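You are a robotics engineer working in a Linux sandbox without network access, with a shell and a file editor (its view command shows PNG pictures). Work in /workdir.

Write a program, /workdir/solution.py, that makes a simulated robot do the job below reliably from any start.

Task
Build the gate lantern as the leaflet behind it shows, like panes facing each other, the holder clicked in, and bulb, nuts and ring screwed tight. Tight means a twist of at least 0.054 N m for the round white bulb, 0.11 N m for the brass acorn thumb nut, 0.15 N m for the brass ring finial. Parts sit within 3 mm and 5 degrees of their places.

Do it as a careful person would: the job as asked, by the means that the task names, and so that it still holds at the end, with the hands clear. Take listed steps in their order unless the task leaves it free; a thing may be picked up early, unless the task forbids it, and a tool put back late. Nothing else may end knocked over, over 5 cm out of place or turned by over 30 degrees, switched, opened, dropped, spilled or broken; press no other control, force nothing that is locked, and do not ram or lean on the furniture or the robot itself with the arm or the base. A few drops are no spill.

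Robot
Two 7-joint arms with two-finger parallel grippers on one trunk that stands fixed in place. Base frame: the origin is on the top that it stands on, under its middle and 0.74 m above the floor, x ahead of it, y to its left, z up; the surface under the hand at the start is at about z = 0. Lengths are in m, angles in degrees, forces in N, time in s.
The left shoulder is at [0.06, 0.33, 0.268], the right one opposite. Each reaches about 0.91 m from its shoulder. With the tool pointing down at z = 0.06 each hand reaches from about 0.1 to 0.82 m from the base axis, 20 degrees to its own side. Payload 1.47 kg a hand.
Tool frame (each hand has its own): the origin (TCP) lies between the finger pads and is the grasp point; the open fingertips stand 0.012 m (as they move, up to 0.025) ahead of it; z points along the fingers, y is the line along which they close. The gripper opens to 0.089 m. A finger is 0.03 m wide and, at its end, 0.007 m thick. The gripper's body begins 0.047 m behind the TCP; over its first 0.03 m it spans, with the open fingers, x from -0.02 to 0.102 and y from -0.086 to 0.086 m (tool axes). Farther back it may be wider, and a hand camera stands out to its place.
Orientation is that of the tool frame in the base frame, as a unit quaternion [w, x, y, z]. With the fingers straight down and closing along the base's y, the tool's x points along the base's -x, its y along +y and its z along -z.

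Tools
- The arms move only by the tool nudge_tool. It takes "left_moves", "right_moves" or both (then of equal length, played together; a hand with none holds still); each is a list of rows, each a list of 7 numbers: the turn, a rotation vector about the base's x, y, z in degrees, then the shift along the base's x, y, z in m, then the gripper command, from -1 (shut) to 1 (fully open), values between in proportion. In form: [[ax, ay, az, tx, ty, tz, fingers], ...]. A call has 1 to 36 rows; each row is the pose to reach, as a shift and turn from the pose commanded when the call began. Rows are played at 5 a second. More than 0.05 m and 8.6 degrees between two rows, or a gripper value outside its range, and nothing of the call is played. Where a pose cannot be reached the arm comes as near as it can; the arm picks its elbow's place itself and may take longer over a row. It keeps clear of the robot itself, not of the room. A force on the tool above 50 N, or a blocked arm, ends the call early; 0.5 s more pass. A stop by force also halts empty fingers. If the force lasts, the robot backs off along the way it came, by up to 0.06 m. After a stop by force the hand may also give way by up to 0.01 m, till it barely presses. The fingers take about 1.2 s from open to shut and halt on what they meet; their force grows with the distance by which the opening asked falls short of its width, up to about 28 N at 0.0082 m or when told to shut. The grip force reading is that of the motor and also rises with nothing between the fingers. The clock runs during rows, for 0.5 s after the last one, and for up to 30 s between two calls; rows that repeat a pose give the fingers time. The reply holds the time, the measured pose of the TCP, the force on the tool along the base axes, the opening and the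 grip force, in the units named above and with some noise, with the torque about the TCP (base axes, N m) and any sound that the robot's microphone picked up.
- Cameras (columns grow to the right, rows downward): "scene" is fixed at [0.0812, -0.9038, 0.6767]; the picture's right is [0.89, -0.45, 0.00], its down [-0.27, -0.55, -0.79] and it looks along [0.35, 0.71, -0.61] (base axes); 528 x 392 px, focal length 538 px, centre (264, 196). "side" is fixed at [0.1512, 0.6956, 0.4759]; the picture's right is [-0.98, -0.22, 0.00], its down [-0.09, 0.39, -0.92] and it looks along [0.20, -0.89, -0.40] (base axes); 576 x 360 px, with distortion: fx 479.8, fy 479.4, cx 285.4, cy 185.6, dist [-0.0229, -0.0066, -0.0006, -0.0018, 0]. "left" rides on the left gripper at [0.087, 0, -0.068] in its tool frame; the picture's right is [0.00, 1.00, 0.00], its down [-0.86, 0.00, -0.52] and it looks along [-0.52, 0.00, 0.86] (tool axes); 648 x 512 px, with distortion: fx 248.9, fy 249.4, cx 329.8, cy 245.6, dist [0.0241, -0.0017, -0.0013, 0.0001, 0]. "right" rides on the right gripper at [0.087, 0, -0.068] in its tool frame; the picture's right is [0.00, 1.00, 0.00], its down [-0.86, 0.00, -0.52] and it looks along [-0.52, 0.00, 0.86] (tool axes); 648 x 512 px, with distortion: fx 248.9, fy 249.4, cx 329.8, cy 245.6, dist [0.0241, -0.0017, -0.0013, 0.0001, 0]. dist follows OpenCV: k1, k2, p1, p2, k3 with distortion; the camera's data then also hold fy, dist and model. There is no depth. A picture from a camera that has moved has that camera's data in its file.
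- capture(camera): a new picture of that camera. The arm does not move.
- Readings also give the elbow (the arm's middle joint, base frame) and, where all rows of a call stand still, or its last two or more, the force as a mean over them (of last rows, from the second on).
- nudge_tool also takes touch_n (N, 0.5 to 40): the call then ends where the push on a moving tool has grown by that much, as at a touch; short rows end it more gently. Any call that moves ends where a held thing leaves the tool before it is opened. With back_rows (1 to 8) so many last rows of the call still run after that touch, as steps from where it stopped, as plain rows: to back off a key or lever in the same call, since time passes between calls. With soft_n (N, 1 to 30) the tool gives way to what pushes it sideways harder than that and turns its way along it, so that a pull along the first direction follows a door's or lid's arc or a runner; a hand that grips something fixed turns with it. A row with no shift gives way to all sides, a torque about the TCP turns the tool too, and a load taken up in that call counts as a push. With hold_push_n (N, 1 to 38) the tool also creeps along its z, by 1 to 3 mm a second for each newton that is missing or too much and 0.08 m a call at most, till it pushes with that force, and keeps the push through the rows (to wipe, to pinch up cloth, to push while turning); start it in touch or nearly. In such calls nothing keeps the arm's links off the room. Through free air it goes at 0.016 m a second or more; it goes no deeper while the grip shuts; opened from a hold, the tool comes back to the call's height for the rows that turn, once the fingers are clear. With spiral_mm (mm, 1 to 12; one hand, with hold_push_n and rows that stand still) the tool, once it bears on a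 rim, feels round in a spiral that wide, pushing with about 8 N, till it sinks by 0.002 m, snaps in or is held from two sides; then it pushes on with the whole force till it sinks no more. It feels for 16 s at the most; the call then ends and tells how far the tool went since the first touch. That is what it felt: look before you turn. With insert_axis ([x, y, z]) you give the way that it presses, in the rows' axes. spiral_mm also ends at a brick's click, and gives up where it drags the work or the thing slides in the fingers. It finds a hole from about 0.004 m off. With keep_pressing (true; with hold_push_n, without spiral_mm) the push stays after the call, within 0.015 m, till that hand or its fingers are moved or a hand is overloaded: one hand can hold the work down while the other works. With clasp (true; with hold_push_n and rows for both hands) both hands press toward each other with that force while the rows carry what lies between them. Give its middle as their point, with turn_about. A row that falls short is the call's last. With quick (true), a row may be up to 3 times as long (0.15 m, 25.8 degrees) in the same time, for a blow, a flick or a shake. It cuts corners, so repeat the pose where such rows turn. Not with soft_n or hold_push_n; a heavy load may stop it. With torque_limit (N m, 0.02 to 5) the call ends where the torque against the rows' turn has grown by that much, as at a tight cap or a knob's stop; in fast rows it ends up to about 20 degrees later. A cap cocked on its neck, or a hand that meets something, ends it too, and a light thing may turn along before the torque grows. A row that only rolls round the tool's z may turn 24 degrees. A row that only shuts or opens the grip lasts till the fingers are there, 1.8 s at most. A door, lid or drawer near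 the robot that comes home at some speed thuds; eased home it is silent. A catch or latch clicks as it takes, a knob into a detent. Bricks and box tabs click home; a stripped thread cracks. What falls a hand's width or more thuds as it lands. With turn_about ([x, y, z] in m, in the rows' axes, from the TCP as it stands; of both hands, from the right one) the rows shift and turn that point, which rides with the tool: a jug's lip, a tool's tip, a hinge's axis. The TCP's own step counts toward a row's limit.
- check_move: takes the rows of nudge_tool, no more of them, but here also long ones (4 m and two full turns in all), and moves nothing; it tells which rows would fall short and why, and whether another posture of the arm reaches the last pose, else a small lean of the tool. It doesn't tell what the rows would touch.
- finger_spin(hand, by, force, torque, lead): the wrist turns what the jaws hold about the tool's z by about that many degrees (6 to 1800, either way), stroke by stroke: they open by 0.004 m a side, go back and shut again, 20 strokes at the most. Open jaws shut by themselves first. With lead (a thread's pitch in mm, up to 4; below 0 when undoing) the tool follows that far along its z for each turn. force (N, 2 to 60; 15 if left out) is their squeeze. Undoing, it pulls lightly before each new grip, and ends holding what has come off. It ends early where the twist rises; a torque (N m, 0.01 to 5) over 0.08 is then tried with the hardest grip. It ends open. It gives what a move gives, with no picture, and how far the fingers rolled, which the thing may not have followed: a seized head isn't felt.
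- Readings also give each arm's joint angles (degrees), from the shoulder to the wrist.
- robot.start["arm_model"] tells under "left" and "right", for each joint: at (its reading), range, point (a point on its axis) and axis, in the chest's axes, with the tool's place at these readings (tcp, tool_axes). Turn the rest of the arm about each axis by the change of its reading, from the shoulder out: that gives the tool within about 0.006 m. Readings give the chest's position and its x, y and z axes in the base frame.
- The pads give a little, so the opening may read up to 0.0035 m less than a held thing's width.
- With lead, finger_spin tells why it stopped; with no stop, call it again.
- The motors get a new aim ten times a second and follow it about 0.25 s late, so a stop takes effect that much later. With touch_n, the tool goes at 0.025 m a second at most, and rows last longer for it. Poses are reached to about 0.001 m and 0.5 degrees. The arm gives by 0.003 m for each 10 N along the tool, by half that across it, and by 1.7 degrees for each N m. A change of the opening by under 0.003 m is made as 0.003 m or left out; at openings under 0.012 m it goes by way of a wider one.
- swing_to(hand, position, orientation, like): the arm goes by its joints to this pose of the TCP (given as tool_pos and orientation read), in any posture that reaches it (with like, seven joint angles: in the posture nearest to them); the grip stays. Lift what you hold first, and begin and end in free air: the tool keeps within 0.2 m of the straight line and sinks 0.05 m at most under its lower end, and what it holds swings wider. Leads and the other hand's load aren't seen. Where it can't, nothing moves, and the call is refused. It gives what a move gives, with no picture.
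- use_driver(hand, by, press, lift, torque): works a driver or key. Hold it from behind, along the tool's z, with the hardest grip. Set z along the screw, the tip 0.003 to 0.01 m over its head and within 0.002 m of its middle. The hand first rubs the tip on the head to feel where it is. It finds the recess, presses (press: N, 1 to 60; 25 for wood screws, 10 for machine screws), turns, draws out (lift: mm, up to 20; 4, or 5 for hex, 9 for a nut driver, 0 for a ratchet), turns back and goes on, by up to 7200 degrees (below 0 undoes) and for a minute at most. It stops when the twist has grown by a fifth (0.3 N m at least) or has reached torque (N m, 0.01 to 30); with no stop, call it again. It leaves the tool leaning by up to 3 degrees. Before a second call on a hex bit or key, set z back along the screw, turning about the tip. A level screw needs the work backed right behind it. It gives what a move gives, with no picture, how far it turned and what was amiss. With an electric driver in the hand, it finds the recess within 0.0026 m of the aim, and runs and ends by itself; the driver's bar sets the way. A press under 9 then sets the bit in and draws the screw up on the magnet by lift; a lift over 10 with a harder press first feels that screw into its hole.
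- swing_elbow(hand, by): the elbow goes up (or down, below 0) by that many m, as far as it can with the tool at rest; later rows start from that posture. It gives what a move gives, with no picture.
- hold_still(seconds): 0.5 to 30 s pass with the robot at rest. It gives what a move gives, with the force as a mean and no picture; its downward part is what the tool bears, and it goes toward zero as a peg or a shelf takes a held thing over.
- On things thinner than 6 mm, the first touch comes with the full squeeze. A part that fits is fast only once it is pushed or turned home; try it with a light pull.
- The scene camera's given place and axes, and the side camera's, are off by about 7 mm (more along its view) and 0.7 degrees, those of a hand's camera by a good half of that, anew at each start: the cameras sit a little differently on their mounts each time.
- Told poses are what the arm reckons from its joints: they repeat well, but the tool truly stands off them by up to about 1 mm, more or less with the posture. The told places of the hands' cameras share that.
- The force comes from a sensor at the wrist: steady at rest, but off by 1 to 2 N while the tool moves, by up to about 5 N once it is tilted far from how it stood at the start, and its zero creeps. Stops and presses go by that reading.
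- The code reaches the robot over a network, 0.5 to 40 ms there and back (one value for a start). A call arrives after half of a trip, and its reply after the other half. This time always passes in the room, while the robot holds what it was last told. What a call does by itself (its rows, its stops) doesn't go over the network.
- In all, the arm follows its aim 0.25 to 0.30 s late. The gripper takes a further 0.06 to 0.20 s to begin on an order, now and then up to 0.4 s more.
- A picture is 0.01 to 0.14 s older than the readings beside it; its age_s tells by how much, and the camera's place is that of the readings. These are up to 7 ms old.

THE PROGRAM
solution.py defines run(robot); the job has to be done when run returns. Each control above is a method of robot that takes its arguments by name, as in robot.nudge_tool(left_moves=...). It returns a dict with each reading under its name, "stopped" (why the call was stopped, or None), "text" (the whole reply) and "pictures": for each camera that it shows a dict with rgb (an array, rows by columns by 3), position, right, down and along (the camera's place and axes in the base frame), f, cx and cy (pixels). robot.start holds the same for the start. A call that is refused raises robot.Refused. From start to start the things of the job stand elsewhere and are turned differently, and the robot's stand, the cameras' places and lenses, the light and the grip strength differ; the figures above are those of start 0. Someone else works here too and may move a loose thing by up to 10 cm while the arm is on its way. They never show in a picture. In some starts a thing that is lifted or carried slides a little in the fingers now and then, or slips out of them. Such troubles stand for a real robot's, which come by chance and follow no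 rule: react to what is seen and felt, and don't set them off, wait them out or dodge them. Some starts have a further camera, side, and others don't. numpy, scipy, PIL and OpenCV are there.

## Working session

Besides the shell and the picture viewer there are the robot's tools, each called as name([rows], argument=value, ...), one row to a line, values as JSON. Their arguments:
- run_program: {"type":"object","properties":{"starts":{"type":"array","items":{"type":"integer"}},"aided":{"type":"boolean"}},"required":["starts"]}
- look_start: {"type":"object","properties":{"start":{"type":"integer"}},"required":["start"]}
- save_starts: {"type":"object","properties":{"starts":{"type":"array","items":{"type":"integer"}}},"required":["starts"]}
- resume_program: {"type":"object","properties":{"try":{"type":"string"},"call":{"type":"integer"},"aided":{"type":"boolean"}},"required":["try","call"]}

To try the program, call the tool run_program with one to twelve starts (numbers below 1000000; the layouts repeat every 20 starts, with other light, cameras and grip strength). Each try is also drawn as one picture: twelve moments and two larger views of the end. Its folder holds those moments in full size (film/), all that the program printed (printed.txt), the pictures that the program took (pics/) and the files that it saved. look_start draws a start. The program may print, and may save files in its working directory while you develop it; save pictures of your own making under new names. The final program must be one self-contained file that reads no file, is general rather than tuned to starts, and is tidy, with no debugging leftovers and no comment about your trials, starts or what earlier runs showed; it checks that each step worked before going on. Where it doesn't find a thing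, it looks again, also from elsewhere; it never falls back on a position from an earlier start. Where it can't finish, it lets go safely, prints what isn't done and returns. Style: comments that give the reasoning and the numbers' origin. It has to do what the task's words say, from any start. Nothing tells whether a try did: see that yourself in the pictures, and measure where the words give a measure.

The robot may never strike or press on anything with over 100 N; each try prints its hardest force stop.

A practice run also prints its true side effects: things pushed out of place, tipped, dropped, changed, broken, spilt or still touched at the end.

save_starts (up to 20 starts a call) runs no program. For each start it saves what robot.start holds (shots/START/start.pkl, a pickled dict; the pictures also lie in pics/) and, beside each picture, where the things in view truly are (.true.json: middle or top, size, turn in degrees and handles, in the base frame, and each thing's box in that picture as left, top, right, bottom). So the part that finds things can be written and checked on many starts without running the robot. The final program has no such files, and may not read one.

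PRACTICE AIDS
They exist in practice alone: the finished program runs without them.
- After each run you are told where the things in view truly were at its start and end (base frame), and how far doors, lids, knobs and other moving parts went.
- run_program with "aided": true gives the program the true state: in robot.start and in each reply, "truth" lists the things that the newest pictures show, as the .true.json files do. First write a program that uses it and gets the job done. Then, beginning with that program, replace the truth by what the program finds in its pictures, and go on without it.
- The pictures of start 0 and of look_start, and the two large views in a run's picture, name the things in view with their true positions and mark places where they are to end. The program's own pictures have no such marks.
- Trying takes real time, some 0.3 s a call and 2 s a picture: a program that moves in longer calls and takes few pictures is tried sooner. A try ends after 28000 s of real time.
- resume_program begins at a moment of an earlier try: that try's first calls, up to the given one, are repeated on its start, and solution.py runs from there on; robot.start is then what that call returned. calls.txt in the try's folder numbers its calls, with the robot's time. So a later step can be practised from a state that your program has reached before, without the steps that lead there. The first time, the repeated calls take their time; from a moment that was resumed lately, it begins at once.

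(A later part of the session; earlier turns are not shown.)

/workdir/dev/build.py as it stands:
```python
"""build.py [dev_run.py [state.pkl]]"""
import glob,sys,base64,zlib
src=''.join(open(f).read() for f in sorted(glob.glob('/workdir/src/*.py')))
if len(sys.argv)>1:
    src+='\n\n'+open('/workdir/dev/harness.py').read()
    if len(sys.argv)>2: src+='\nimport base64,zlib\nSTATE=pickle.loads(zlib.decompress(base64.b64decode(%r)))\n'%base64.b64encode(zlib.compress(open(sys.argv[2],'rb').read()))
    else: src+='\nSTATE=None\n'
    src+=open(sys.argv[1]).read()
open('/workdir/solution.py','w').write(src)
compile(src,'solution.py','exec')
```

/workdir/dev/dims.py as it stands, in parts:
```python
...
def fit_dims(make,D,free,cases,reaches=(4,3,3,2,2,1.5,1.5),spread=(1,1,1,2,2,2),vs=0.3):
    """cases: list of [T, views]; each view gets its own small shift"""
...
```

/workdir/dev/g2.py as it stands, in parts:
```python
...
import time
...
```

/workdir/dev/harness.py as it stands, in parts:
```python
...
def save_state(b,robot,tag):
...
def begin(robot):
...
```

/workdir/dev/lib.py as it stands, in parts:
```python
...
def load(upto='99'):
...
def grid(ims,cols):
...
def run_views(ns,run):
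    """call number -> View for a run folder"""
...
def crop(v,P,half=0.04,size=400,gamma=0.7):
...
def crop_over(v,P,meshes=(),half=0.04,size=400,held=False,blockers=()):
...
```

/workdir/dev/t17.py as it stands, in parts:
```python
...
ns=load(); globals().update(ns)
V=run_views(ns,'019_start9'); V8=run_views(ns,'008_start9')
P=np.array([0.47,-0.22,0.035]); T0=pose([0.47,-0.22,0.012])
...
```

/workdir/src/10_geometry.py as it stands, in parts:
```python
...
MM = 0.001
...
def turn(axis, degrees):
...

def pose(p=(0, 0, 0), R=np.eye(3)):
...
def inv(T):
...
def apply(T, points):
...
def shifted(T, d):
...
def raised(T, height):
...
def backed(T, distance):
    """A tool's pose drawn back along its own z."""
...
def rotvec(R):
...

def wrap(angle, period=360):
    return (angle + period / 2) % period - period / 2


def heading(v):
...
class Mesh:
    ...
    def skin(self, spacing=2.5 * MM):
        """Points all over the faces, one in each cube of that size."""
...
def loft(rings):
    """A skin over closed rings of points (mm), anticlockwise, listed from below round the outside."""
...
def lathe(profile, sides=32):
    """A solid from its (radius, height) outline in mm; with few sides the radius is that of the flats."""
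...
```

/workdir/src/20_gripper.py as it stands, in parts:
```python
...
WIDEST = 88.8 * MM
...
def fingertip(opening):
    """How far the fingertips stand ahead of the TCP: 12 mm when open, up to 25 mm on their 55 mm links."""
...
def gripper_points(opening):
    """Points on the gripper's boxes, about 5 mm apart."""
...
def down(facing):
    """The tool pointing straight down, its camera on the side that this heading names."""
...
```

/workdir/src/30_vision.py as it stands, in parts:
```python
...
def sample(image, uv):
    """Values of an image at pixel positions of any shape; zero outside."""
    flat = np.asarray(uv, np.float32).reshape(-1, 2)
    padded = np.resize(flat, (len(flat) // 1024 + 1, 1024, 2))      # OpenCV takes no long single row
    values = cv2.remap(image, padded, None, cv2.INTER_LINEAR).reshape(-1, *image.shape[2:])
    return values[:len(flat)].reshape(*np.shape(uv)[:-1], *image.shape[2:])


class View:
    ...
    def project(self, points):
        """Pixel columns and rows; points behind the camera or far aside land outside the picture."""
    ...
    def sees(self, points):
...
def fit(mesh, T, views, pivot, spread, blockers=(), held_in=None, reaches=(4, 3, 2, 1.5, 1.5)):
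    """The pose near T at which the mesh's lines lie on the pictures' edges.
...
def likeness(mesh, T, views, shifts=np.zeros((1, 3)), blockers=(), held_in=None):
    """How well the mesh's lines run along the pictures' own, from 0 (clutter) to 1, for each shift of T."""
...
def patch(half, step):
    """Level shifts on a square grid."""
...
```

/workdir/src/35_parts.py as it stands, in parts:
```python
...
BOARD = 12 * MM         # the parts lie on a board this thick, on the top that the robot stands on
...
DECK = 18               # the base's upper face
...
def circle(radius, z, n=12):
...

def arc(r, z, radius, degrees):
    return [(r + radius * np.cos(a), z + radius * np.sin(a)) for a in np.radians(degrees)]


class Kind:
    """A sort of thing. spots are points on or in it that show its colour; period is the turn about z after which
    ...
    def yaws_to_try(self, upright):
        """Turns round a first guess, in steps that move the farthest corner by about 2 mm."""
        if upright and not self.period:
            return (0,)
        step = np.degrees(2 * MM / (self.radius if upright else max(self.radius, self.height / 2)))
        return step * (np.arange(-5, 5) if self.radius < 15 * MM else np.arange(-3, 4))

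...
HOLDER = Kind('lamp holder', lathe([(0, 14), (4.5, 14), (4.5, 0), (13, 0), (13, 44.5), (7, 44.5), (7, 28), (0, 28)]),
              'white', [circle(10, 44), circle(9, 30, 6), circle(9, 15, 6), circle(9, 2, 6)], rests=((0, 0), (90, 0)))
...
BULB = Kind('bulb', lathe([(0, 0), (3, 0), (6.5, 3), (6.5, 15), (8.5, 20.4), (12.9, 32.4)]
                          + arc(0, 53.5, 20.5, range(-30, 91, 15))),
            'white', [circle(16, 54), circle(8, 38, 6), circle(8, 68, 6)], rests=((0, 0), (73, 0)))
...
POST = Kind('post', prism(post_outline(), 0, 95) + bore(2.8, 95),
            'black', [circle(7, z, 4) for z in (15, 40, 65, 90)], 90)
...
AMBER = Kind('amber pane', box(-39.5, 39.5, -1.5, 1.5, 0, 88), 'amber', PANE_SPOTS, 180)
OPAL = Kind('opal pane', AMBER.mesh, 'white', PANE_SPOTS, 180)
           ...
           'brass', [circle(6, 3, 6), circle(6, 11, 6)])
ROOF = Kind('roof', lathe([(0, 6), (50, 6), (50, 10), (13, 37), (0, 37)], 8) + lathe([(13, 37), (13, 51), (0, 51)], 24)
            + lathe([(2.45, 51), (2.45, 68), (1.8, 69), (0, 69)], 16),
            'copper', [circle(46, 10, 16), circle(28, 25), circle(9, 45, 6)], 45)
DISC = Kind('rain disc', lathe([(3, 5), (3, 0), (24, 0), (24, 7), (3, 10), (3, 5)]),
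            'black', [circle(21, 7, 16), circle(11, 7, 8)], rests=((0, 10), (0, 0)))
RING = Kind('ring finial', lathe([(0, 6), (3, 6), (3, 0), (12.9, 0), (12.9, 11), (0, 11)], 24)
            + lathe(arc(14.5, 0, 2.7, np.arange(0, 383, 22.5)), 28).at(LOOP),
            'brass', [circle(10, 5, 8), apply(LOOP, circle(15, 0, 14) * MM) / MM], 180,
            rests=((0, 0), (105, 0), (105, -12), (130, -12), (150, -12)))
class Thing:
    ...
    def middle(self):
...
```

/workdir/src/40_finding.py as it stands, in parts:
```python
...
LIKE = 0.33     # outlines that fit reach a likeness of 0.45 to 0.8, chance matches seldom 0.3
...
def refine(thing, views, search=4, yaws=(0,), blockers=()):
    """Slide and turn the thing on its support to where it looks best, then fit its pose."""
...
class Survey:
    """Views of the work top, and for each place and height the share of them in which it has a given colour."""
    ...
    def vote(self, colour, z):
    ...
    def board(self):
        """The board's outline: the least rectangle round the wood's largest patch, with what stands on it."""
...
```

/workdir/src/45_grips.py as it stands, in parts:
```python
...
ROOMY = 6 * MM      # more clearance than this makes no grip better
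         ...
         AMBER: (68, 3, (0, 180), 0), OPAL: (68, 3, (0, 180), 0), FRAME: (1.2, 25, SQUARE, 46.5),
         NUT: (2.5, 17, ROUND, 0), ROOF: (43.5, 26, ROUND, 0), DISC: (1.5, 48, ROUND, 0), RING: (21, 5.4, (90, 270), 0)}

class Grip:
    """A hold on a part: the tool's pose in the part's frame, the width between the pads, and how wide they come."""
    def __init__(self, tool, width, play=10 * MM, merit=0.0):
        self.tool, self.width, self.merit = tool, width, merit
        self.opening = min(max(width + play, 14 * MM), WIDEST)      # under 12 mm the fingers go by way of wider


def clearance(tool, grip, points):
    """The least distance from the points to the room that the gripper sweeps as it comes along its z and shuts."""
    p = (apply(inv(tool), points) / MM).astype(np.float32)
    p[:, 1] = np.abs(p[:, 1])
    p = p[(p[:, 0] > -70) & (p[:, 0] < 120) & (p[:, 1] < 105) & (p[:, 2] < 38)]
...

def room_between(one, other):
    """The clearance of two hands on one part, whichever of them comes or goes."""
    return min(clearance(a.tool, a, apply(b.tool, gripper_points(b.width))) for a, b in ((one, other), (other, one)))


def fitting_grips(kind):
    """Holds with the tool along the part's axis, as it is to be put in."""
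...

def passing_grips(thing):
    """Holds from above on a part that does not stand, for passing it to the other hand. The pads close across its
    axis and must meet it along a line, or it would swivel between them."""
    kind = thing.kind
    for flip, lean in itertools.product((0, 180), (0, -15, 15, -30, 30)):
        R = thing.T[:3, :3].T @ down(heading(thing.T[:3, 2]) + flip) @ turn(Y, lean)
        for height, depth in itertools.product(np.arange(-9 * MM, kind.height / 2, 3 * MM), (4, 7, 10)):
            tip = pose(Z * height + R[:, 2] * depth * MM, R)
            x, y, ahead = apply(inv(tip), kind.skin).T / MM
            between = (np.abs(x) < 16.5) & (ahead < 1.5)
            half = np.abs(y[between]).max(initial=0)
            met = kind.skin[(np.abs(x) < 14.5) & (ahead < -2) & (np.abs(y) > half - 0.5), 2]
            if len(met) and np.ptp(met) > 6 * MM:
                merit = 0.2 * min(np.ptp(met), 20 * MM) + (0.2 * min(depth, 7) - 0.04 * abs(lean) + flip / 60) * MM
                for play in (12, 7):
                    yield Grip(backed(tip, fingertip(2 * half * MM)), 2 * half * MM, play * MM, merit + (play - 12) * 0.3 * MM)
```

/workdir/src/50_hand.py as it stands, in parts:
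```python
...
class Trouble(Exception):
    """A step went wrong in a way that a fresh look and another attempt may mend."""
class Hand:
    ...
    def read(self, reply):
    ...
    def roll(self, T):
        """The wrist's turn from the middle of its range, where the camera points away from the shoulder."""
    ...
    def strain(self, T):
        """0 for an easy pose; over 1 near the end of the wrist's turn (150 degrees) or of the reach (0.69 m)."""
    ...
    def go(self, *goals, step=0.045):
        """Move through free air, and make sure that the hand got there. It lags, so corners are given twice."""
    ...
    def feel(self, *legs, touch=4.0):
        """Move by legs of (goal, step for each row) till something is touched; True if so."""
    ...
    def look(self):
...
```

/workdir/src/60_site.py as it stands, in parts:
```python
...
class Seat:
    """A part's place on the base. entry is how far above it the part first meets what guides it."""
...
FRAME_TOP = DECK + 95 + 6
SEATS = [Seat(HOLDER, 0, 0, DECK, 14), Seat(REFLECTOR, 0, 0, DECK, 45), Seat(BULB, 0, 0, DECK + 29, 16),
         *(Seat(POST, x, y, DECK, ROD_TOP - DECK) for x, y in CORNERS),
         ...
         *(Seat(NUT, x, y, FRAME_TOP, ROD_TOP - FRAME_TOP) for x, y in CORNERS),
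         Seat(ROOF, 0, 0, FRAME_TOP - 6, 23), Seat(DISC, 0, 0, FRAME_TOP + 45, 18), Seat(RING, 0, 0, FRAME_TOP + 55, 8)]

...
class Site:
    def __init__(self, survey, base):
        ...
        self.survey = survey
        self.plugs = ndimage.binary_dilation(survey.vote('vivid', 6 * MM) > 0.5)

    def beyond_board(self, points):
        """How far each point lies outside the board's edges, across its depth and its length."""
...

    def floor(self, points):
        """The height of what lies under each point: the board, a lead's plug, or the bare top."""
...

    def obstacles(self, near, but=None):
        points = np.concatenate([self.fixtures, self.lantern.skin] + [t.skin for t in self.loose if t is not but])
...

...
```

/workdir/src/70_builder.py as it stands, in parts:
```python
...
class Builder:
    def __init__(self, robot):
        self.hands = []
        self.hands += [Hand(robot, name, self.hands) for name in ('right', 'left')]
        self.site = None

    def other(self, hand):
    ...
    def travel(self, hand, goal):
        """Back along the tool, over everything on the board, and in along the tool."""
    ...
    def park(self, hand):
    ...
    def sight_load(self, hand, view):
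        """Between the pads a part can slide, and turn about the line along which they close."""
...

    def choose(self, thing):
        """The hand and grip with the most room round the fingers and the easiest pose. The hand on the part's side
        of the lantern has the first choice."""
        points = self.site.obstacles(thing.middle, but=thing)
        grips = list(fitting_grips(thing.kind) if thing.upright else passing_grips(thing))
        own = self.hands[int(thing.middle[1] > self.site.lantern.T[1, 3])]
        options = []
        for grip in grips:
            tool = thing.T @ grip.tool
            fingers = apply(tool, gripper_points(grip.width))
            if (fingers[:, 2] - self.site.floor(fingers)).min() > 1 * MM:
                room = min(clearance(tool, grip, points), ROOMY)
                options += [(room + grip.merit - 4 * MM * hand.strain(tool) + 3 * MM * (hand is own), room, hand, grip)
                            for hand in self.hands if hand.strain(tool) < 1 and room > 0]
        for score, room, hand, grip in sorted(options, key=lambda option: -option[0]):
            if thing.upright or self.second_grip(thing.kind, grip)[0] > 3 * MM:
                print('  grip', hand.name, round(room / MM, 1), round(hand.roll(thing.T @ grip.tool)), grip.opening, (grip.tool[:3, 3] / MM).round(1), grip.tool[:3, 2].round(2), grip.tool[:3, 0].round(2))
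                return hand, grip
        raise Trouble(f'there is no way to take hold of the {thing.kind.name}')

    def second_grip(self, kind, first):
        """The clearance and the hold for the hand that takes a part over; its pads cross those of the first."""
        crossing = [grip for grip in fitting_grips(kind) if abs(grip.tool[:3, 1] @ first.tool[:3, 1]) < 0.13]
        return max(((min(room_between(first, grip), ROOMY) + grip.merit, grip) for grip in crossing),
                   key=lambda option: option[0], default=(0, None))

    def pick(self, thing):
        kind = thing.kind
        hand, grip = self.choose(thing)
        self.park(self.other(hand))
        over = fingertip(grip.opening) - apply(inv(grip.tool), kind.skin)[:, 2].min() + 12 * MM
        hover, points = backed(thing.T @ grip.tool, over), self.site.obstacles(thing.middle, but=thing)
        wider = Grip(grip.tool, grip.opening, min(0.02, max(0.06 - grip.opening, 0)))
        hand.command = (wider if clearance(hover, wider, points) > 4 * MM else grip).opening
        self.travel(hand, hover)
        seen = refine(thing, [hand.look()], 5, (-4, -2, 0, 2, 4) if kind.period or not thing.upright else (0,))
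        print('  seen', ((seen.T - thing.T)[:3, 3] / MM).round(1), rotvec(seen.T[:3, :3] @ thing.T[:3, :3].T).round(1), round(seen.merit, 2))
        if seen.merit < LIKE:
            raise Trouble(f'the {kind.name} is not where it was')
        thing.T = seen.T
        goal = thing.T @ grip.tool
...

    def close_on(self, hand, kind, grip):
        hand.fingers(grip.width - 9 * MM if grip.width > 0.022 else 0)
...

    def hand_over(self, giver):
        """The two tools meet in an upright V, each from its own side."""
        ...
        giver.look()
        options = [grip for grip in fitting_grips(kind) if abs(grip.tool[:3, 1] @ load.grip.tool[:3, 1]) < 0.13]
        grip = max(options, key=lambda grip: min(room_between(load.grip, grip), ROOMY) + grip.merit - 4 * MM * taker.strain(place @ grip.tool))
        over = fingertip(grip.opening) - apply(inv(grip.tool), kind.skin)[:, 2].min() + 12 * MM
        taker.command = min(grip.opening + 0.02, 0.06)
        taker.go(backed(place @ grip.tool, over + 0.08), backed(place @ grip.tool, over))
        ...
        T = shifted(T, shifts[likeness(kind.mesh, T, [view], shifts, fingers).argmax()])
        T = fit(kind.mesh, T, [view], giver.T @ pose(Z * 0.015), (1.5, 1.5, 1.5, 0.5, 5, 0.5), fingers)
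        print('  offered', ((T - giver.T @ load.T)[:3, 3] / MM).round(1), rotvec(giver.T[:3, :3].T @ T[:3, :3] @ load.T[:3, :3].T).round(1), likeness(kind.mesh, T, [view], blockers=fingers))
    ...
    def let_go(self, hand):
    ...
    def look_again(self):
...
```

View /workdir/v/a.png

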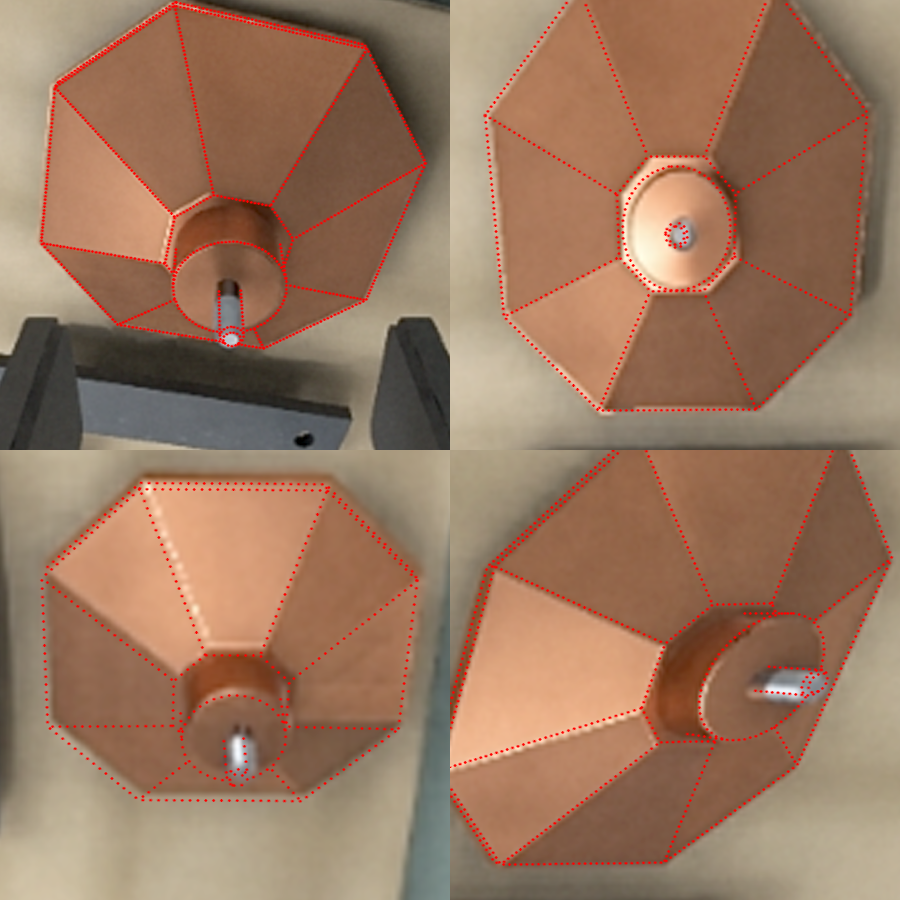

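```bash
cd /workdir; python3 - <<'EOF'
s=open('src/35_parts.py').read()
a=s.index("ROOF = Kind"); b=s.index("DISC = Kind")
s=s[:a]+'''ROOF = Kind('roof', lathe([(28.3, 8), (28.3, 0), (31, 0), (33, 2.5), (33, 8)], 4)      # the spigot for the frame's opening
            + loft([octagon(0, 8), octagon(49.7, 8), octagon(49.7, 12.7), octagon(14.8, 36.3), octagon(0, 36.3)])
            + lathe([(12.9, 36.3), (12.9, 51.8), (0, 51.8)], 24) + lathe([(2.45, 51.8), (2.45, 67.8), (1.8, 68.8), (0, 68.8)], 16),
            'copper', [circle(46, 13, 16), circle(28, 25), circle(9, 45, 6)], 90)
'''+s[b:]
s=s.replace('''def arc(r, z''','''def octagon(half, z):
    """The roof's outline: the sides that run along its spigot are the longer ones."""
    return np.array([turn(Z, a) @ (half, s * 0.477 * half, z) for a in (0, 90, 180, 270) for s in (-1, 1)])


def arc(r, z''')
s=s.replace('''        return step * (np.arange(-5, 5) if self.radius < 15 * MM else np.arange(-3, 4))''','''        if upright and self in (POST, ROOF):        # their patches of colour tell nothing of their turn
            return np.arange(-45, 45, step)
        return step * (np.arange(-5, 5) if self.radius < 15 * MM else np.arange(-3, 4))''')
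open('src/35_parts.py','w').write(s)
s=open('src/45_grips.py').read()
s=s.replace("ROOF: (43.5,","ROOF: (39,")
open('src/45_grips.py','w').write(s)
s=open('src/60_site.py').read()
s=s.replace("Seat(ROOF, 0, 0, FRAME_TOP - 6, 23), Seat(DISC, 0, 0, FRAME_TOP + 45, 18), Seat(RING, 0, 0, FRAME_TOP + 55, 8)]","Seat(ROOF, 0, 0, FRAME_TOP - 8, 8), Seat(DISC, 0, 0, FRAME_TOP + 44, 17), Seat(RING, 0, 0, FRAME_TOP + 54, 7)]").replace("Seat(BULB, 0, 0, DECK + 29, 16)","Seat(BULB, 0, 0, DECK + 27, 18)")
open('src/60_site.py','w').write(s)
EOF
cd dev; cat > t16.py <<'EOF'
from dims import *
ns=load(); globals().update(ns)
V=run_views(ns,'019_start9')
def make(D):
    return lathe([(D['si'],D['b0']),(D['si'],0),(D['so']-D['ch'],0),(D['so'],D['cz']),(D['so'],D['b0'])],4)+loft([octagon(0,D['b0']),octagon(49.7,D['b0']),octagon(49.7,12.7),octagon(14.8,36.3),octagon(0,36.3)])
D=dict(si=28.3,so=33,ch=2,cz=2.5,b0=8)
T1=pose([0.36,0.0256+0.006,0.2825-0.0015],np.array([[0,1,0],[-.2558,0,-.9667],[-.9667,0,.2558]]))
T2=pose([0.3597,0.0261+0.006,0.2825-0.0015],np.array([[1,0,0],[0,.258,-.9661],[0,.9661,.258]]))
cases=[]
for T,v in ((T1,V[50]),(T1,V[52]),(T2,V[56]),(T2,V[58])):
    sh=patch(5,1)@T[:3,:3].T; T=T@pose(R=turn(Z,-7.5)); T_=shifted(T,sh[likeness(make(D),T,[v],sh).argmax()])
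    cases.append([fit(make(D),T_,[v],T,(3,3,1,1,1,2),reaches=(6,5,4,3,2)),[v]]); print((inv(T)@cases[-1][0])[:3,3].round(4),likeness(make(D),cases[-1][0],[v]))
fit_dims(make,D,['si','so','ch','b0'],cases,spread=(1,1,1,1,1,1),vs=0.1,reaches=(6,5,4,3,2,2))
EOF
python3 t16.py; cd ..
cat > dev/r2.py <<'EOF'
def get(b,kind):
    for k in range(2):
        try: return b.pick([t for t in b.site.loose if t.kind is kind][0])
        except Trouble as e: print('TROUBLE',e); b.look_again()
def run(robot):
    robot,b=begin(robot); R,L=b.hands
    hand=b.pick([t for t in b.site.loose if t.kind is RING][0]); hand.look(); save_state(b,robot,'ring')
    hand=b.hand_over(hand); hand.look()
    b.travel(hand,pose([0.35,0.0,0.3],down(0))); b.sight_load(hand,hand.look())
    b.travel(hand,pose([0.46,-0.05,0.08],down(0))); hand.feel((pose([0.46,-0.05,0.04],down(0)),0.003),touch=3); b.let_go(hand)
    hand=get(b,HOLDER); o=b.other(hand); home=hand.aim; s=hand.side
    b.travel(hand,pose([0.36,0.02*s,0.3],turn(X,-75*s)@down(0)))
    o.command=WIDEST
    for lean,y,z in ((45,0.09,0.33),(60,0.09,0.34)):
        try: o.go(pose([0.36,-y*s,z],turn(X,lean*s)@down(-90*s))); print(o.joints,o.roll(o.T))
        except Trouble as e: print(e)
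        o.look(); print('HOLDER',(hand.T@hand.load.T).round(4).tolist())
EOF
python3 dev/build.py dev/r2.py runs/008_start9/state_bearings.pkl
```

```text
[-0.0033 -0.0004  0.0053] [0.60007516]
[-0.0032  0.0006  0.004 ] [0.6436744]
[-0.0026  0.0023  0.003 ] [0.52430432]
[-0.0003  0.001   0.0032] [0.62649754]
{'si': 28.29, 'so': 33.09, 'ch': 2.2, 'cz': 2.5, 'b0': 9.18} res 0.2
```

resume_program(try="008_start9", call=38)

```text
start 9: the program crashed; ended at 83 s after 5 calls; force stops 0; side effects: wi blue lead b is still touched; picture: runs/020_start9/film.png
truly, at the start (base frame, m): silver cone reflector middle [0.347, 0.06, 0.032], turned -76.0 degrees; grooved corner post middle [0.255, 0.155, 0.06], turned -90.0 degrees; amber pane middle [0.255, 0.245, 0.056], turned -90.0 degrees; grooved corner post middle [0.325, 0.155, 0.06], turned -90.0 degrees; opal pane middle [0.325, 0.245, 0.056], turned -90.0 degrees; grooved corner post middle [0.395, 0.155, 0.06], turned -90.0 degrees; amber pane middle [0.395, 0.245, 0.056], turned -90.0 degrees; grooved corner post middle [0.465, 0.155, 0.06], turned -90.0 degrees; opal pane middle [0.465, 0.245, 0.056], turned -90.0 degrees; square top frame middle [0.345, -0.22, 0.031], turned -90.0 degrees; copper lantern roof middle [0.47, -0.22, 0.047], turned -90.0 degrees; black rain disc middle [0.34, -0.345, 0.027], turned -90.0 degrees; ivory lamp holder middle [0.255, 0.07, 0.035], turned -90.0 degrees; round white bulb middle [0.415, 0.075, 0.049], turned -90.0 degrees; brass acorn thumb nut middle [0.245, -0.18, 0.021], turned -90.0 degrees; brass acorn thumb nut middle [0.245, -0.235, 0.021], turned -90.0 degrees
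truly, at the end (base frame, m): silver cone reflector middle [0.347, 0.06, 0.032], turned -76.0 degrees; grooved corner post middle [0.255, 0.155, 0.06], turned -90.0 degrees; amber pane middle [0.255, 0.245, 0.056], turned -90.0 degrees; grooved corner post middle [0.325, 0.155, 0.06], turned -90.0 degrees; opal pane middle [0.325, 0.245, 0.056], turned -90.0 degrees; grooved corner post middle [0.395, 0.155, 0.06], turned -90.0 degrees; amber pane middle [0.395, 0.245, 0.056], turned -90.0 degrees; grooved corner post middle [0.465, 0.155, 0.06], turned -90.0 degrees; opal pane middle [0.465, 0.245, 0.056], turned -90.0 degrees; square top frame middle [0.345, -0.22, 0.031], turned -90.0 degrees; copper lantern roof middle [0.47, -0.22, 0.047], turned -90.0 degrees; black rain disc middle [0.34, -0.345, 0.027], turned -90.0 degrees; ivory lamp holder middle [0.255, 0.07, 0.035], turned -90.0 degrees; round white bulb middle [0.415, 0.075, 0.049], turned -90.0 degrees; brass acorn thumb nut middle [0.245, -0.18, 0.021], turned -90.0 degrees; brass acorn thumb nut middle [0.245, -0.235, 0.021], turned -90.0 degrees
  grip right 6.0 -131 0.03784061753426299 [-20.2   1.2  -8. ] [ 0.97 -0.06  0.24] [ 0.24 -0.01 -0.97]
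   [39] t=73.6 nudge l 12  p=[300.8, 471.3, 301.3] F=[0.0, 0.1, 0.1] Mz=0.0 w=88.9/0.0 
   [40] t=79.1 nudge r 24  p=[354.3, -444.9, 62.1] F=[0.0, -0.1, -0.1] Mz=0.0 w=58.1/0.0 
   [41] capture right
  seen [-0.2 -0.1  0.7] [ 2.6  1.1 -1.9] 0.56
   [42] t=80.4 nudge r 3  p=[354.6, -449.0, 63.8] F=[-0.1, 0.0, 0.0] Mz=-0.01 w=38.1/0.1 
   [43] t=82.7 nudge r 6 {'touch_n': 4.0} p=[355.0, -447.2, 38.4] F=[0.1, 0.4, 1.7] Mz=0.02 w=38.1/0.0 stopped in row 6: TOUCH
Traceback (most recent call last):
  File "solution.py", line 1242, in run
    hand=b.pick([t for t in b.site.loose if t.kind is RING][0]); hand.look(); save_state(b,robot,'ring')
  File "solution.py", line 1067, in pick
    raise Trouble(f'the fingers met something by the {kind.name}')
<run_path>.Trouble: the fingers met something by the ring finial
```

```bash
cd /workdir/dev; cat > t18.py <<'EOF'
from lib import *
ns=load(); globals().update(ns)
V=run_views(ns,'020_start9'); V8=run_views(ns,'008_start9')
st=pickle.load(open('../runs/008_start9/state_bearings.pkl','rb'))['site']
T=[T for k,T in st['loose'] if k=='ring finial'][0]; P=apply(T,RING.middle)
v=V[41]; t=refine(Thing(RING,T),[v],5,(-4,-2,0,2,4))
vs=sorted([v for v in V8.values() if v.sees(P[None])[0]],key=lambda v:np.linalg.norm(v.eye-P))[:2]
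pl=np.unpackbits(st['plugs'])[:st['shape'][0]*st['shape'][1]].reshape(st['shape'])>0
g=Survey([]).grid[pl]; g=np.c_[g,np.full(len(g),0.006)]
ims=[]
for v in [v]+vs:
    im,A=crop(v,P,0.06,450)
    if v is not V[41]:
      for uv in v.project(g):
        u,w=A@np.r_[uv,1]; cv2.circle(im,(int(u),int(w)),1,(0,255,255),-1)
    ims.append(im)
ims.append(crop_over(V[41],P,[t.mesh],0.03,450))
cv2.imwrite('../v/a.png',grid(ims,2)); print(t.T.round(4),t.skin[:,2].min())
EOF
python3 t18.py
```

```text
[[-0.2591 -0.4139  0.8727  0.3571]
 [-0.0073  0.9043  0.4267 -0.4439]
 [-0.9658  0.1042 -0.2374  0.0143]
 [ 0.      0.      0.      1.    ]] -0.000868935224715258
```

View /workdir/v/a.png

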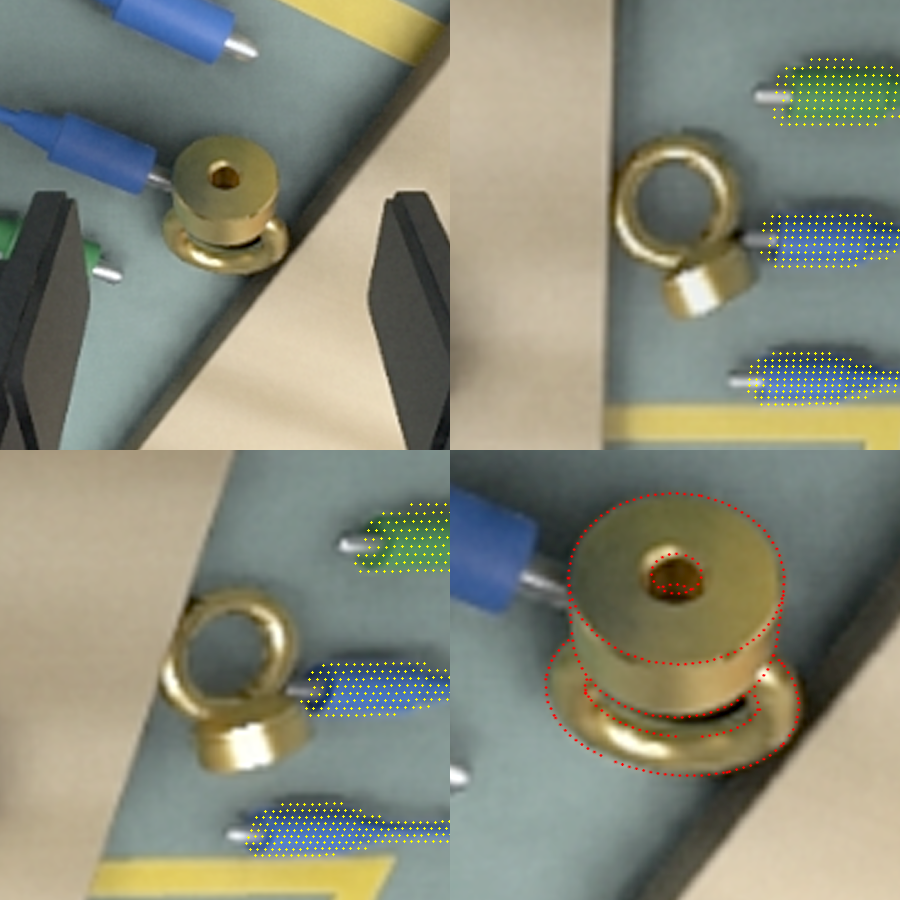

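```bash
cd /workdir/dev; cat > t19.py <<'EOF'
from lib import *
ims=[]
for s in range(20):
    im=cv2.imread(f'../shots/{s}/pics/000_scene.png'); cam=json.load(open(f'../shots/{s}/pics/000_scene.json'))
    best=None
    for c in ('scene','right'):
        d=json.load(open(f'../shots/{s}/pics/000_{c}.true.json')); d=d if isinstance(d,list) else d['things']
        for t in d:
            if 'ring' in t['name']: best=best or (c,t)
    if best:
        c,t=best; im=cv2.imread(f'../shots/{s}/pics/000_{c}.png'); b=t['box']; u,v=(b[0]+b[2])/2,(b[1]+b[3])/2; print(s,c,t['centre'],t['yaw'],t['tilt'])
    else:
        print(s,'no truth'); u,v=410,320
    r=36 if best else 70
    A=np.float32([[110/r,0,-(u-r)*110/r],[0,110/r,-(v-r)*110/r]]); o=cv2.warpAffine(im,A,(220,220),flags=cv2.INTER_CUBIC); cv2.putText(o,str(s),(3,16),0,0.6,(255,255,255),2); ims.append(o)
cv2.imwrite('../v/a.png',grid(ims,5))
EOF
python3 t19.py
```

```text
0 no truth
1 no truth
2 no truth
3 no truth
4 no truth
5 no truth
6 no truth
7 no truth
8 no truth
9 no truth
10 no truth
11 no truth
12 no truth
13 no truth
14 no truth
15 no truth
16 no truth
17 no truth
18 no truth
19 no truth
```

View /workdir/v/a.png

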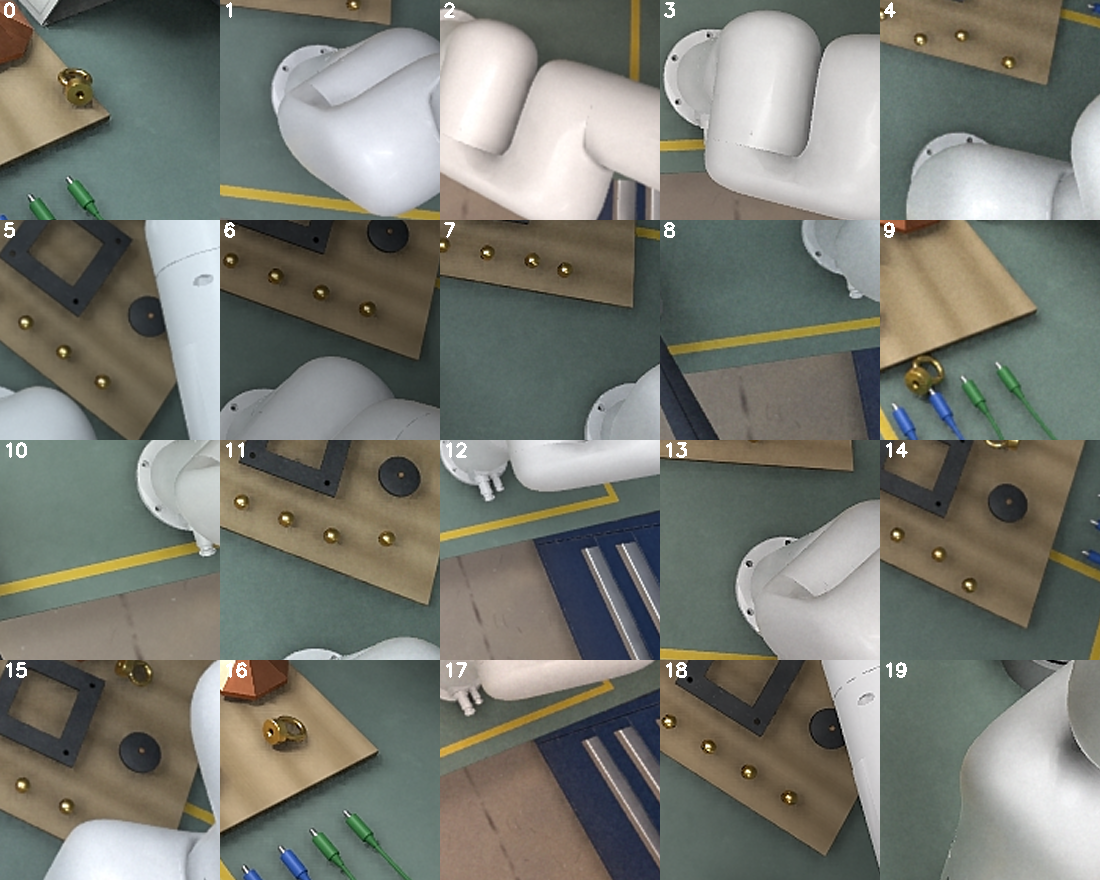

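```bash
cd /workdir/dev; cat > t19.py <<'EOF'
from lib import *
ims=[]
for s in range(20):
    fr=None
    for f in glob.glob(f'../shots/{s}/pics/*.true.json'):
        d=json.load(open(f)); d=d if isinstance(d,list) else d['things']
        for t in d:
            if 'frame' in t['name']: fr=np.array(t['centre'])
    xs=fr[0]+np.linspace(0.23,-0.07,220); ys=fr[1]+np.linspace(0.0,-0.3,220)
    G=np.stack([*np.meshgrid(xs,ys,indexing='ij'),np.full((220,220),0.014)],-1)
    cam=json.load(open(f'../shots/{s}/pics/000_scene.json')); im=cv2.imread(f'../shots/{s}/pics/000_scene.png')
    c=(G-cam['position'])@np.array([cam['right'],cam['down'],cam['along']]).T; uv=(c[...,:2]/c[...,2:]*cam['f']+[cam['cx'],cam['cy']]).astype(np.float32)
    o=cv2.remap(im,uv,None,cv2.INTER_CUBIC); cv2.putText(o,str(s),(3,16),0,0.6,(255,255,255),2); ims.append(o)
cv2.imwrite('../v/a.png',grid(ims,5))
EOF
python3 t19.py
```

```text
(no output)
```

View /workdir/v/a.png

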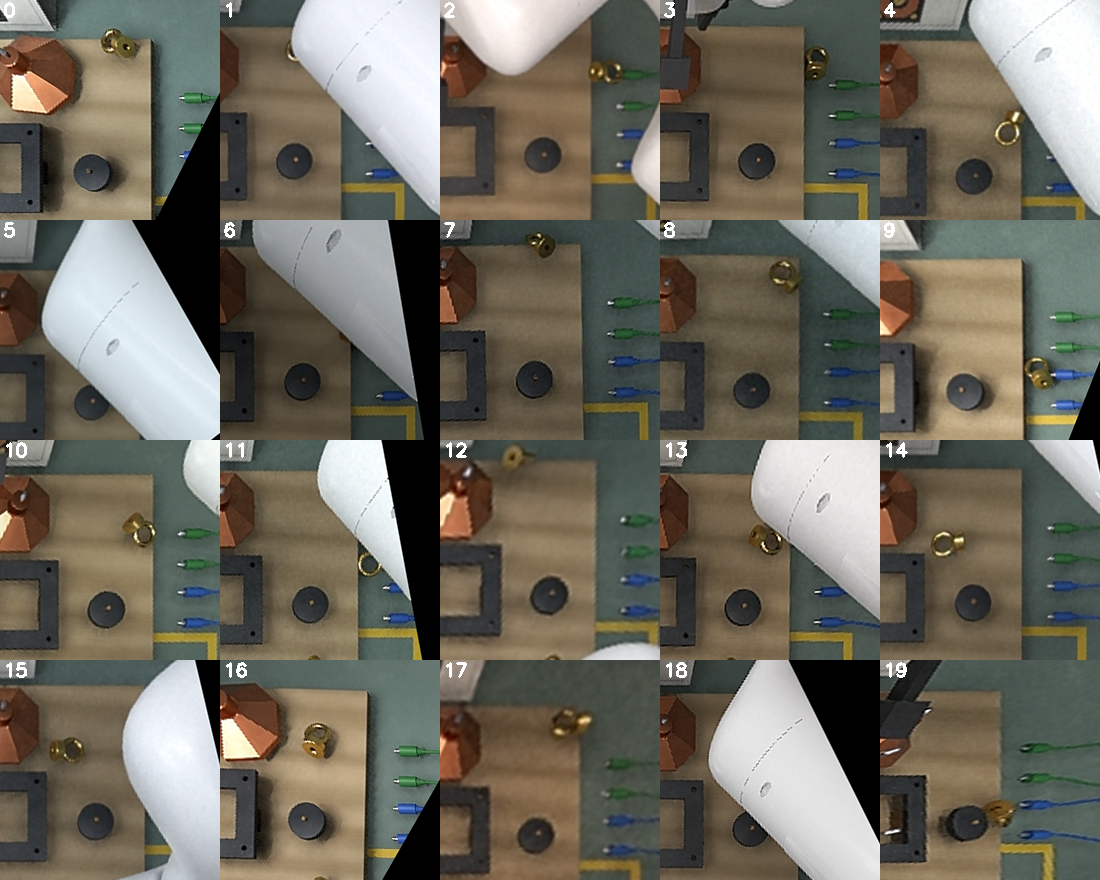

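```bash
cd /workdir; python3 - <<'EOF'
s=open('src/45_grips.py').read()
a=s.index("def passing_grips")
s=s[:a]+'''def passing_grips(thing):
    """Holds from above on a part that does not stand, for passing it to the other hand. The pads close across its
    axis and must meet it along a line, or it would swivel between them. Leaning the tool keeps a finger off what
    lies close by; with the camera towards the foot, the other hand has most room."""
    kind = thing.kind
    rolls = (0,) if kind in (POST, AMBER, OPAL) else (0, -12, 12, -24, 24)
    for flip, lean, roll in itertools.product((0, 180), (0, -15, 15, -30, 30), rolls):
        R = turn(Z, roll) @ thing.T[:3, :3].T @ down(heading(thing.T[:3, 2]) + flip) @ turn(Y, lean)
        for height, depth in itertools.product(np.arange(-9 * MM, kind.height / 2, 3 * MM), (2.5, 4.5, 7)):
            tip = pose(Z * height + R[:, 2] * depth * MM, R)
            x, y, ahead = apply(inv(tip), kind.skin).T / MM
            half = np.abs(y[(np.abs(x) < 16.5) & (ahead < 1.5)]).max(initial=0)
            met = kind.skin[(np.abs(x) < 14.5) & (ahead < -1) & (np.abs(y) > half - 0.5), 2]
            if len(met) and np.ptp(met) > 6 * MM:
                merit = 0.2 * min(np.ptp(met) / MM, 20) + 0.4 * depth - 0.04 * (abs(lean) + abs(roll)) + flip / 90
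                for play in (12, 7, 4):
                    yield Grip(backed(tip, fingertip(2 * half * MM)), 2 * half * MM, play * MM, (merit - 12 / play) * MM)
'''
s=s.replace('''def room_between(one, other):
    """The clearance of two hands on one part, whichever of them comes or goes."""
    return min(clearance(a.tool, a, apply(b.tool, gripper_points(b.width))) for a, b in ((one, other), (other, one)))


''','')
s+='''

def taking_over(kind, first):
    """The holds with which a second hand can take a part from the first, and the room between the two hands,
    whichever of them comes or goes. With their pads crossed, each hand sets the part straight in one way."""
    for grip in fitting_grips(kind):
        if abs(grip.tool[:3, 1] @ first.tool[:3, 1]) < (0.6 if kind.period else 0.14):
            room = min(clearance(a.tool, a, apply(b.tool, gripper_points(b.width))) for a, b in ((grip, first), (first, grip)))
            if room > 3 * MM:
                yield grip, min(room, ROOMY)
'''
open('src/45_grips.py','w').write(s)

s=open('src/60_site.py').read()
a=s.index("    def floor"); b=s.index("    def obstacles")
s=s[:a]+'''    def ground(self, near):
        """Points on what lies flat round a place: the bare top, the board, and leads' plugs, as high as the board."""
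        close = np.abs(self.survey.grid - near[:2]).max(2) < 55 * MM
        points = np.c_[self.survey.grid[close], np.zeros(close.sum())]
        pins = ndimage.binary_dilation(self.plugs, iterations=4)       # bare metal, 8 mm long and 8 mm up
        points[:, 2] = np.where((self.beyond_board(points).max(1) < 1 * MM) | self.plugs[close], BOARD, pins[close] * 8 * MM)
        return points

'''+s[b:]
s=s.replace("ndimage.binary_dilation(survey.vote('vivid', 6 * MM) > 0.5)","survey.vote('vivid', 6 * MM) > 0.4")
s=s.replace("FRAME_TOP - 8, 8), Seat(DISC, 0, 0, FRAME_TOP + 44, 17), Seat(RING, 0, 0, FRAME_TOP + 54, 7)","FRAME_TOP - 9, 9), Seat(DISC, 0, 0, FRAME_TOP + 43, 17), Seat(RING, 0, 0, FRAME_TOP + 53, 7)")
open('src/60_site.py','w').write(s)

s=open('src/35_parts.py').read()
s=s.replace("lathe([(28.3, 8), (28.3, 0), (31, 0), (33, 2.5), (33, 8)], 4)","lathe([(28.3, 9), (28.3, 0), (31, 0), (33, 2.5), (33, 9)], 4)").replace("octagon(0, 8), octagon(49.7, 8)","octagon(0, 9), octagon(49.7, 9)")
s=s.replace("lathe([(0, 6), (3, 6), (3, 0), (12.9, 0)","lathe([(0, 8), (2.6, 8), (2.6, 1.2), (3.8, 0), (12.9, 0)")
open('src/35_parts.py','w').write(s)

s=open('src/70_builder.py').read()
a=s.index("    def choose"); b=s.index("    def close_on")
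s=s[:a]+'''    def choose(self, thing):
        """The hand and grip with the most room round the fingers and the easiest pose. The hand on the part's side
        of the lantern has the first choice, and a hand that is already in place keeps to its plan."""
        around, ground = self.site.obstacles(thing.middle, but=thing), self.site.ground(thing.middle)
        own = self.hands[int(thing.middle[1] > self.site.lantern.T[1, 3])]
        options = []
        for grip in fitting_grips(thing.kind) if thing.upright else passing_grips(thing):
            tool = thing.T @ grip.tool
            below = min(clearance(tool, grip, ground), 3 * MM)
            room = below and min(clearance(tool, grip, around), ROOMY)
            for hand in self.hands:
                if min(below, room) > 0.5 * MM and hand.strain(tool) < 1:
                    ready = np.linalg.norm(hand.p - tool[:3, 3]) < 0.1 and apart(hand.T, tool) < 6
                    ease = 3 * (hand is own) + 1.5 * ready - 4 * hand.strain(tool) - 3 * self.missed(tool)
                    options.append((room + 1.5 * below + grip.merit + ease * MM, hand, grip, room, below))
        for score, hand, grip, room, below in sorted(options, key=lambda option: -option[0]):
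            if thing.upright or any(taking_over(thing.kind, grip)):
                print('  grip', hand.name, round(room / MM, 1), round(below / MM, 1), round(hand.roll(thing.T @ grip.tool)), round((grip.opening - grip.width) / MM), (grip.tool[:3, 3] / MM).round(1), (thing.T @ grip.tool)[:3, 2].round(2), grip.tool[:3, 0].round(2))
                return hand, grip
        raise Trouble(f'there is no way to take hold of the {thing.kind.name}')

    def missed(self, tool):
        """How often a grasp like this one has come to nothing."""
        return sum(np.linalg.norm(T[:3, 3] - tool[:3, 3]) < 4 * MM and apart(T, tool) < 10 for T in self.misses)

    def close_in(self, thing):
        """Hover over the part and find it anew from there; returns the hand and grip, planned on that picture."""
        kind, looked = thing.kind, []
        for _ in range(4):
            hand, grip = self.choose(thing)
            hover = backed(thing.T @ grip.tool, grip.reach(kind) + 12 * MM)
            if hand in looked and apart(hand.T, hover) < 20 and np.linalg.norm(hand.p - hover[:3, 3]) < 25 * MM:
                return hand, grip
            self.park(self.other(hand))
            wider = Grip(grip.tool, grip.opening, min(0.02, max(0.06 - grip.opening, 0)))      # for a free view
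            roomy = clearance(hover, wider, self.site.obstacles(thing.middle, but=thing)) > 4 * MM
            hand.command = wider.opening if roomy else grip.opening
            self.travel(hand, hover)
            seen = refine(thing, [hand.look()], 5, (-4, -2, 0, 2, 4) if kind.period or not thing.upright else (0,))
            print('  seen', ((seen.T - thing.T)[:3, 3] / MM).round(1), rotvec(seen.T[:3, :3] @ thing.T[:3, :3].T).round(1), round(seen.merit, 2))
            if seen.merit < LIKE:
                raise Trouble(f'the {kind.name} is not where it was')
            thing.T, looked = seen.T, [hand]
        raise Trouble(f'the pictures of the {kind.name} disagree')

    def pick(self, thing):
        hand, grip = self.close_in(thing)
        goal = thing.T @ grip.tool
        hover = backed(goal, grip.reach(thing.kind) + 10 * MM)
        hand.command = grip.opening
        hand.go(hover, hover)
        self.misses.append(goal)
        if hand.feel((goal, 5 * MM)):
            raise Trouble(f'the fingers met something by the {thing.kind.name}')
        self.close_on(hand, thing.kind, grip)
        self.misses.pop()
        self.site.loose.remove(thing)
        hand.go(raised(hand.aim, 0.03), step=0.008)
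        return hand

'''+s[b:]
s=s.replace('''        options = [grip for grip in fitting_grips(kind) if abs(grip.tool[:3, 1] @ load.grip.tool[:3, 1]) < 0.13]
        grip = max(options, key=lambda grip: min(room_between(load.grip, grip), ROOMY) + grip.merit - 4 * MM * taker.strain(place @ grip.tool))
        over = fingertip(grip.opening) - apply(inv(grip.tool), kind.skin)[:, 2].min() + 12 * MM
''','''        grip = max(taking_over(kind, load.grip), key=lambda o: o[1] + o[0].merit - 4 * MM * taker.strain(place @ o[0].tool))[0]
        over = grip.reach(kind) + 12 * MM
''').replace("(1.5, 1.5, 1.5, 0.5, 5, 0.5)","(1.5, 1.5, 1.5, 5 if kind.period else 0.5, 5, 0.5)").replace("        self.site = None\n","        self.site, self.misses = None, []\n")
open('src/70_builder.py','w').write(s)
s=open('src/45_grips.py').read()
s=s.replace('''by way of wider

''','''by way of wider

    def reach(self, kind):
        """How far the fingertips go past the part's nearest point."""
        return fingertip(self.opening) - apply(inv(self.tool), kind.skin)[:, 2].min()

''',1)
open('src/45_grips.py','w').write(s)
s=open('src/10_geometry.py').read()
s=s.replace('''def wrap(angle''','''def apart(A, B):
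    """The angle between two poses."""
    return float(np.linalg.norm(rotvec(A[:3, :3] @ B[:3, :3].T)))


def wrap(angle''')
open('src/10_geometry.py','w').write(s)
EOF
python3 dev/build.py dev/r2.py runs/008_start9/state_bearings.pkl; cd dev; sed -i '/^for kind,tilt/,$d' g2.py; python3 g2.py
```

```text
[[-0.239 -0.445  0.863  0.357]
 [-0.059  0.894  0.445 -0.444]
 [-0.969  0.055 -0.24   0.014]
 [ 0.     0.     0.     1.   ]]
  grip right 6.0 3.0 51 12 [-20.9   5.7 -11.4] [ 0.1  -0.18 -0.98] [-0.23  0.06  0.97]
0.6186401844024658
```

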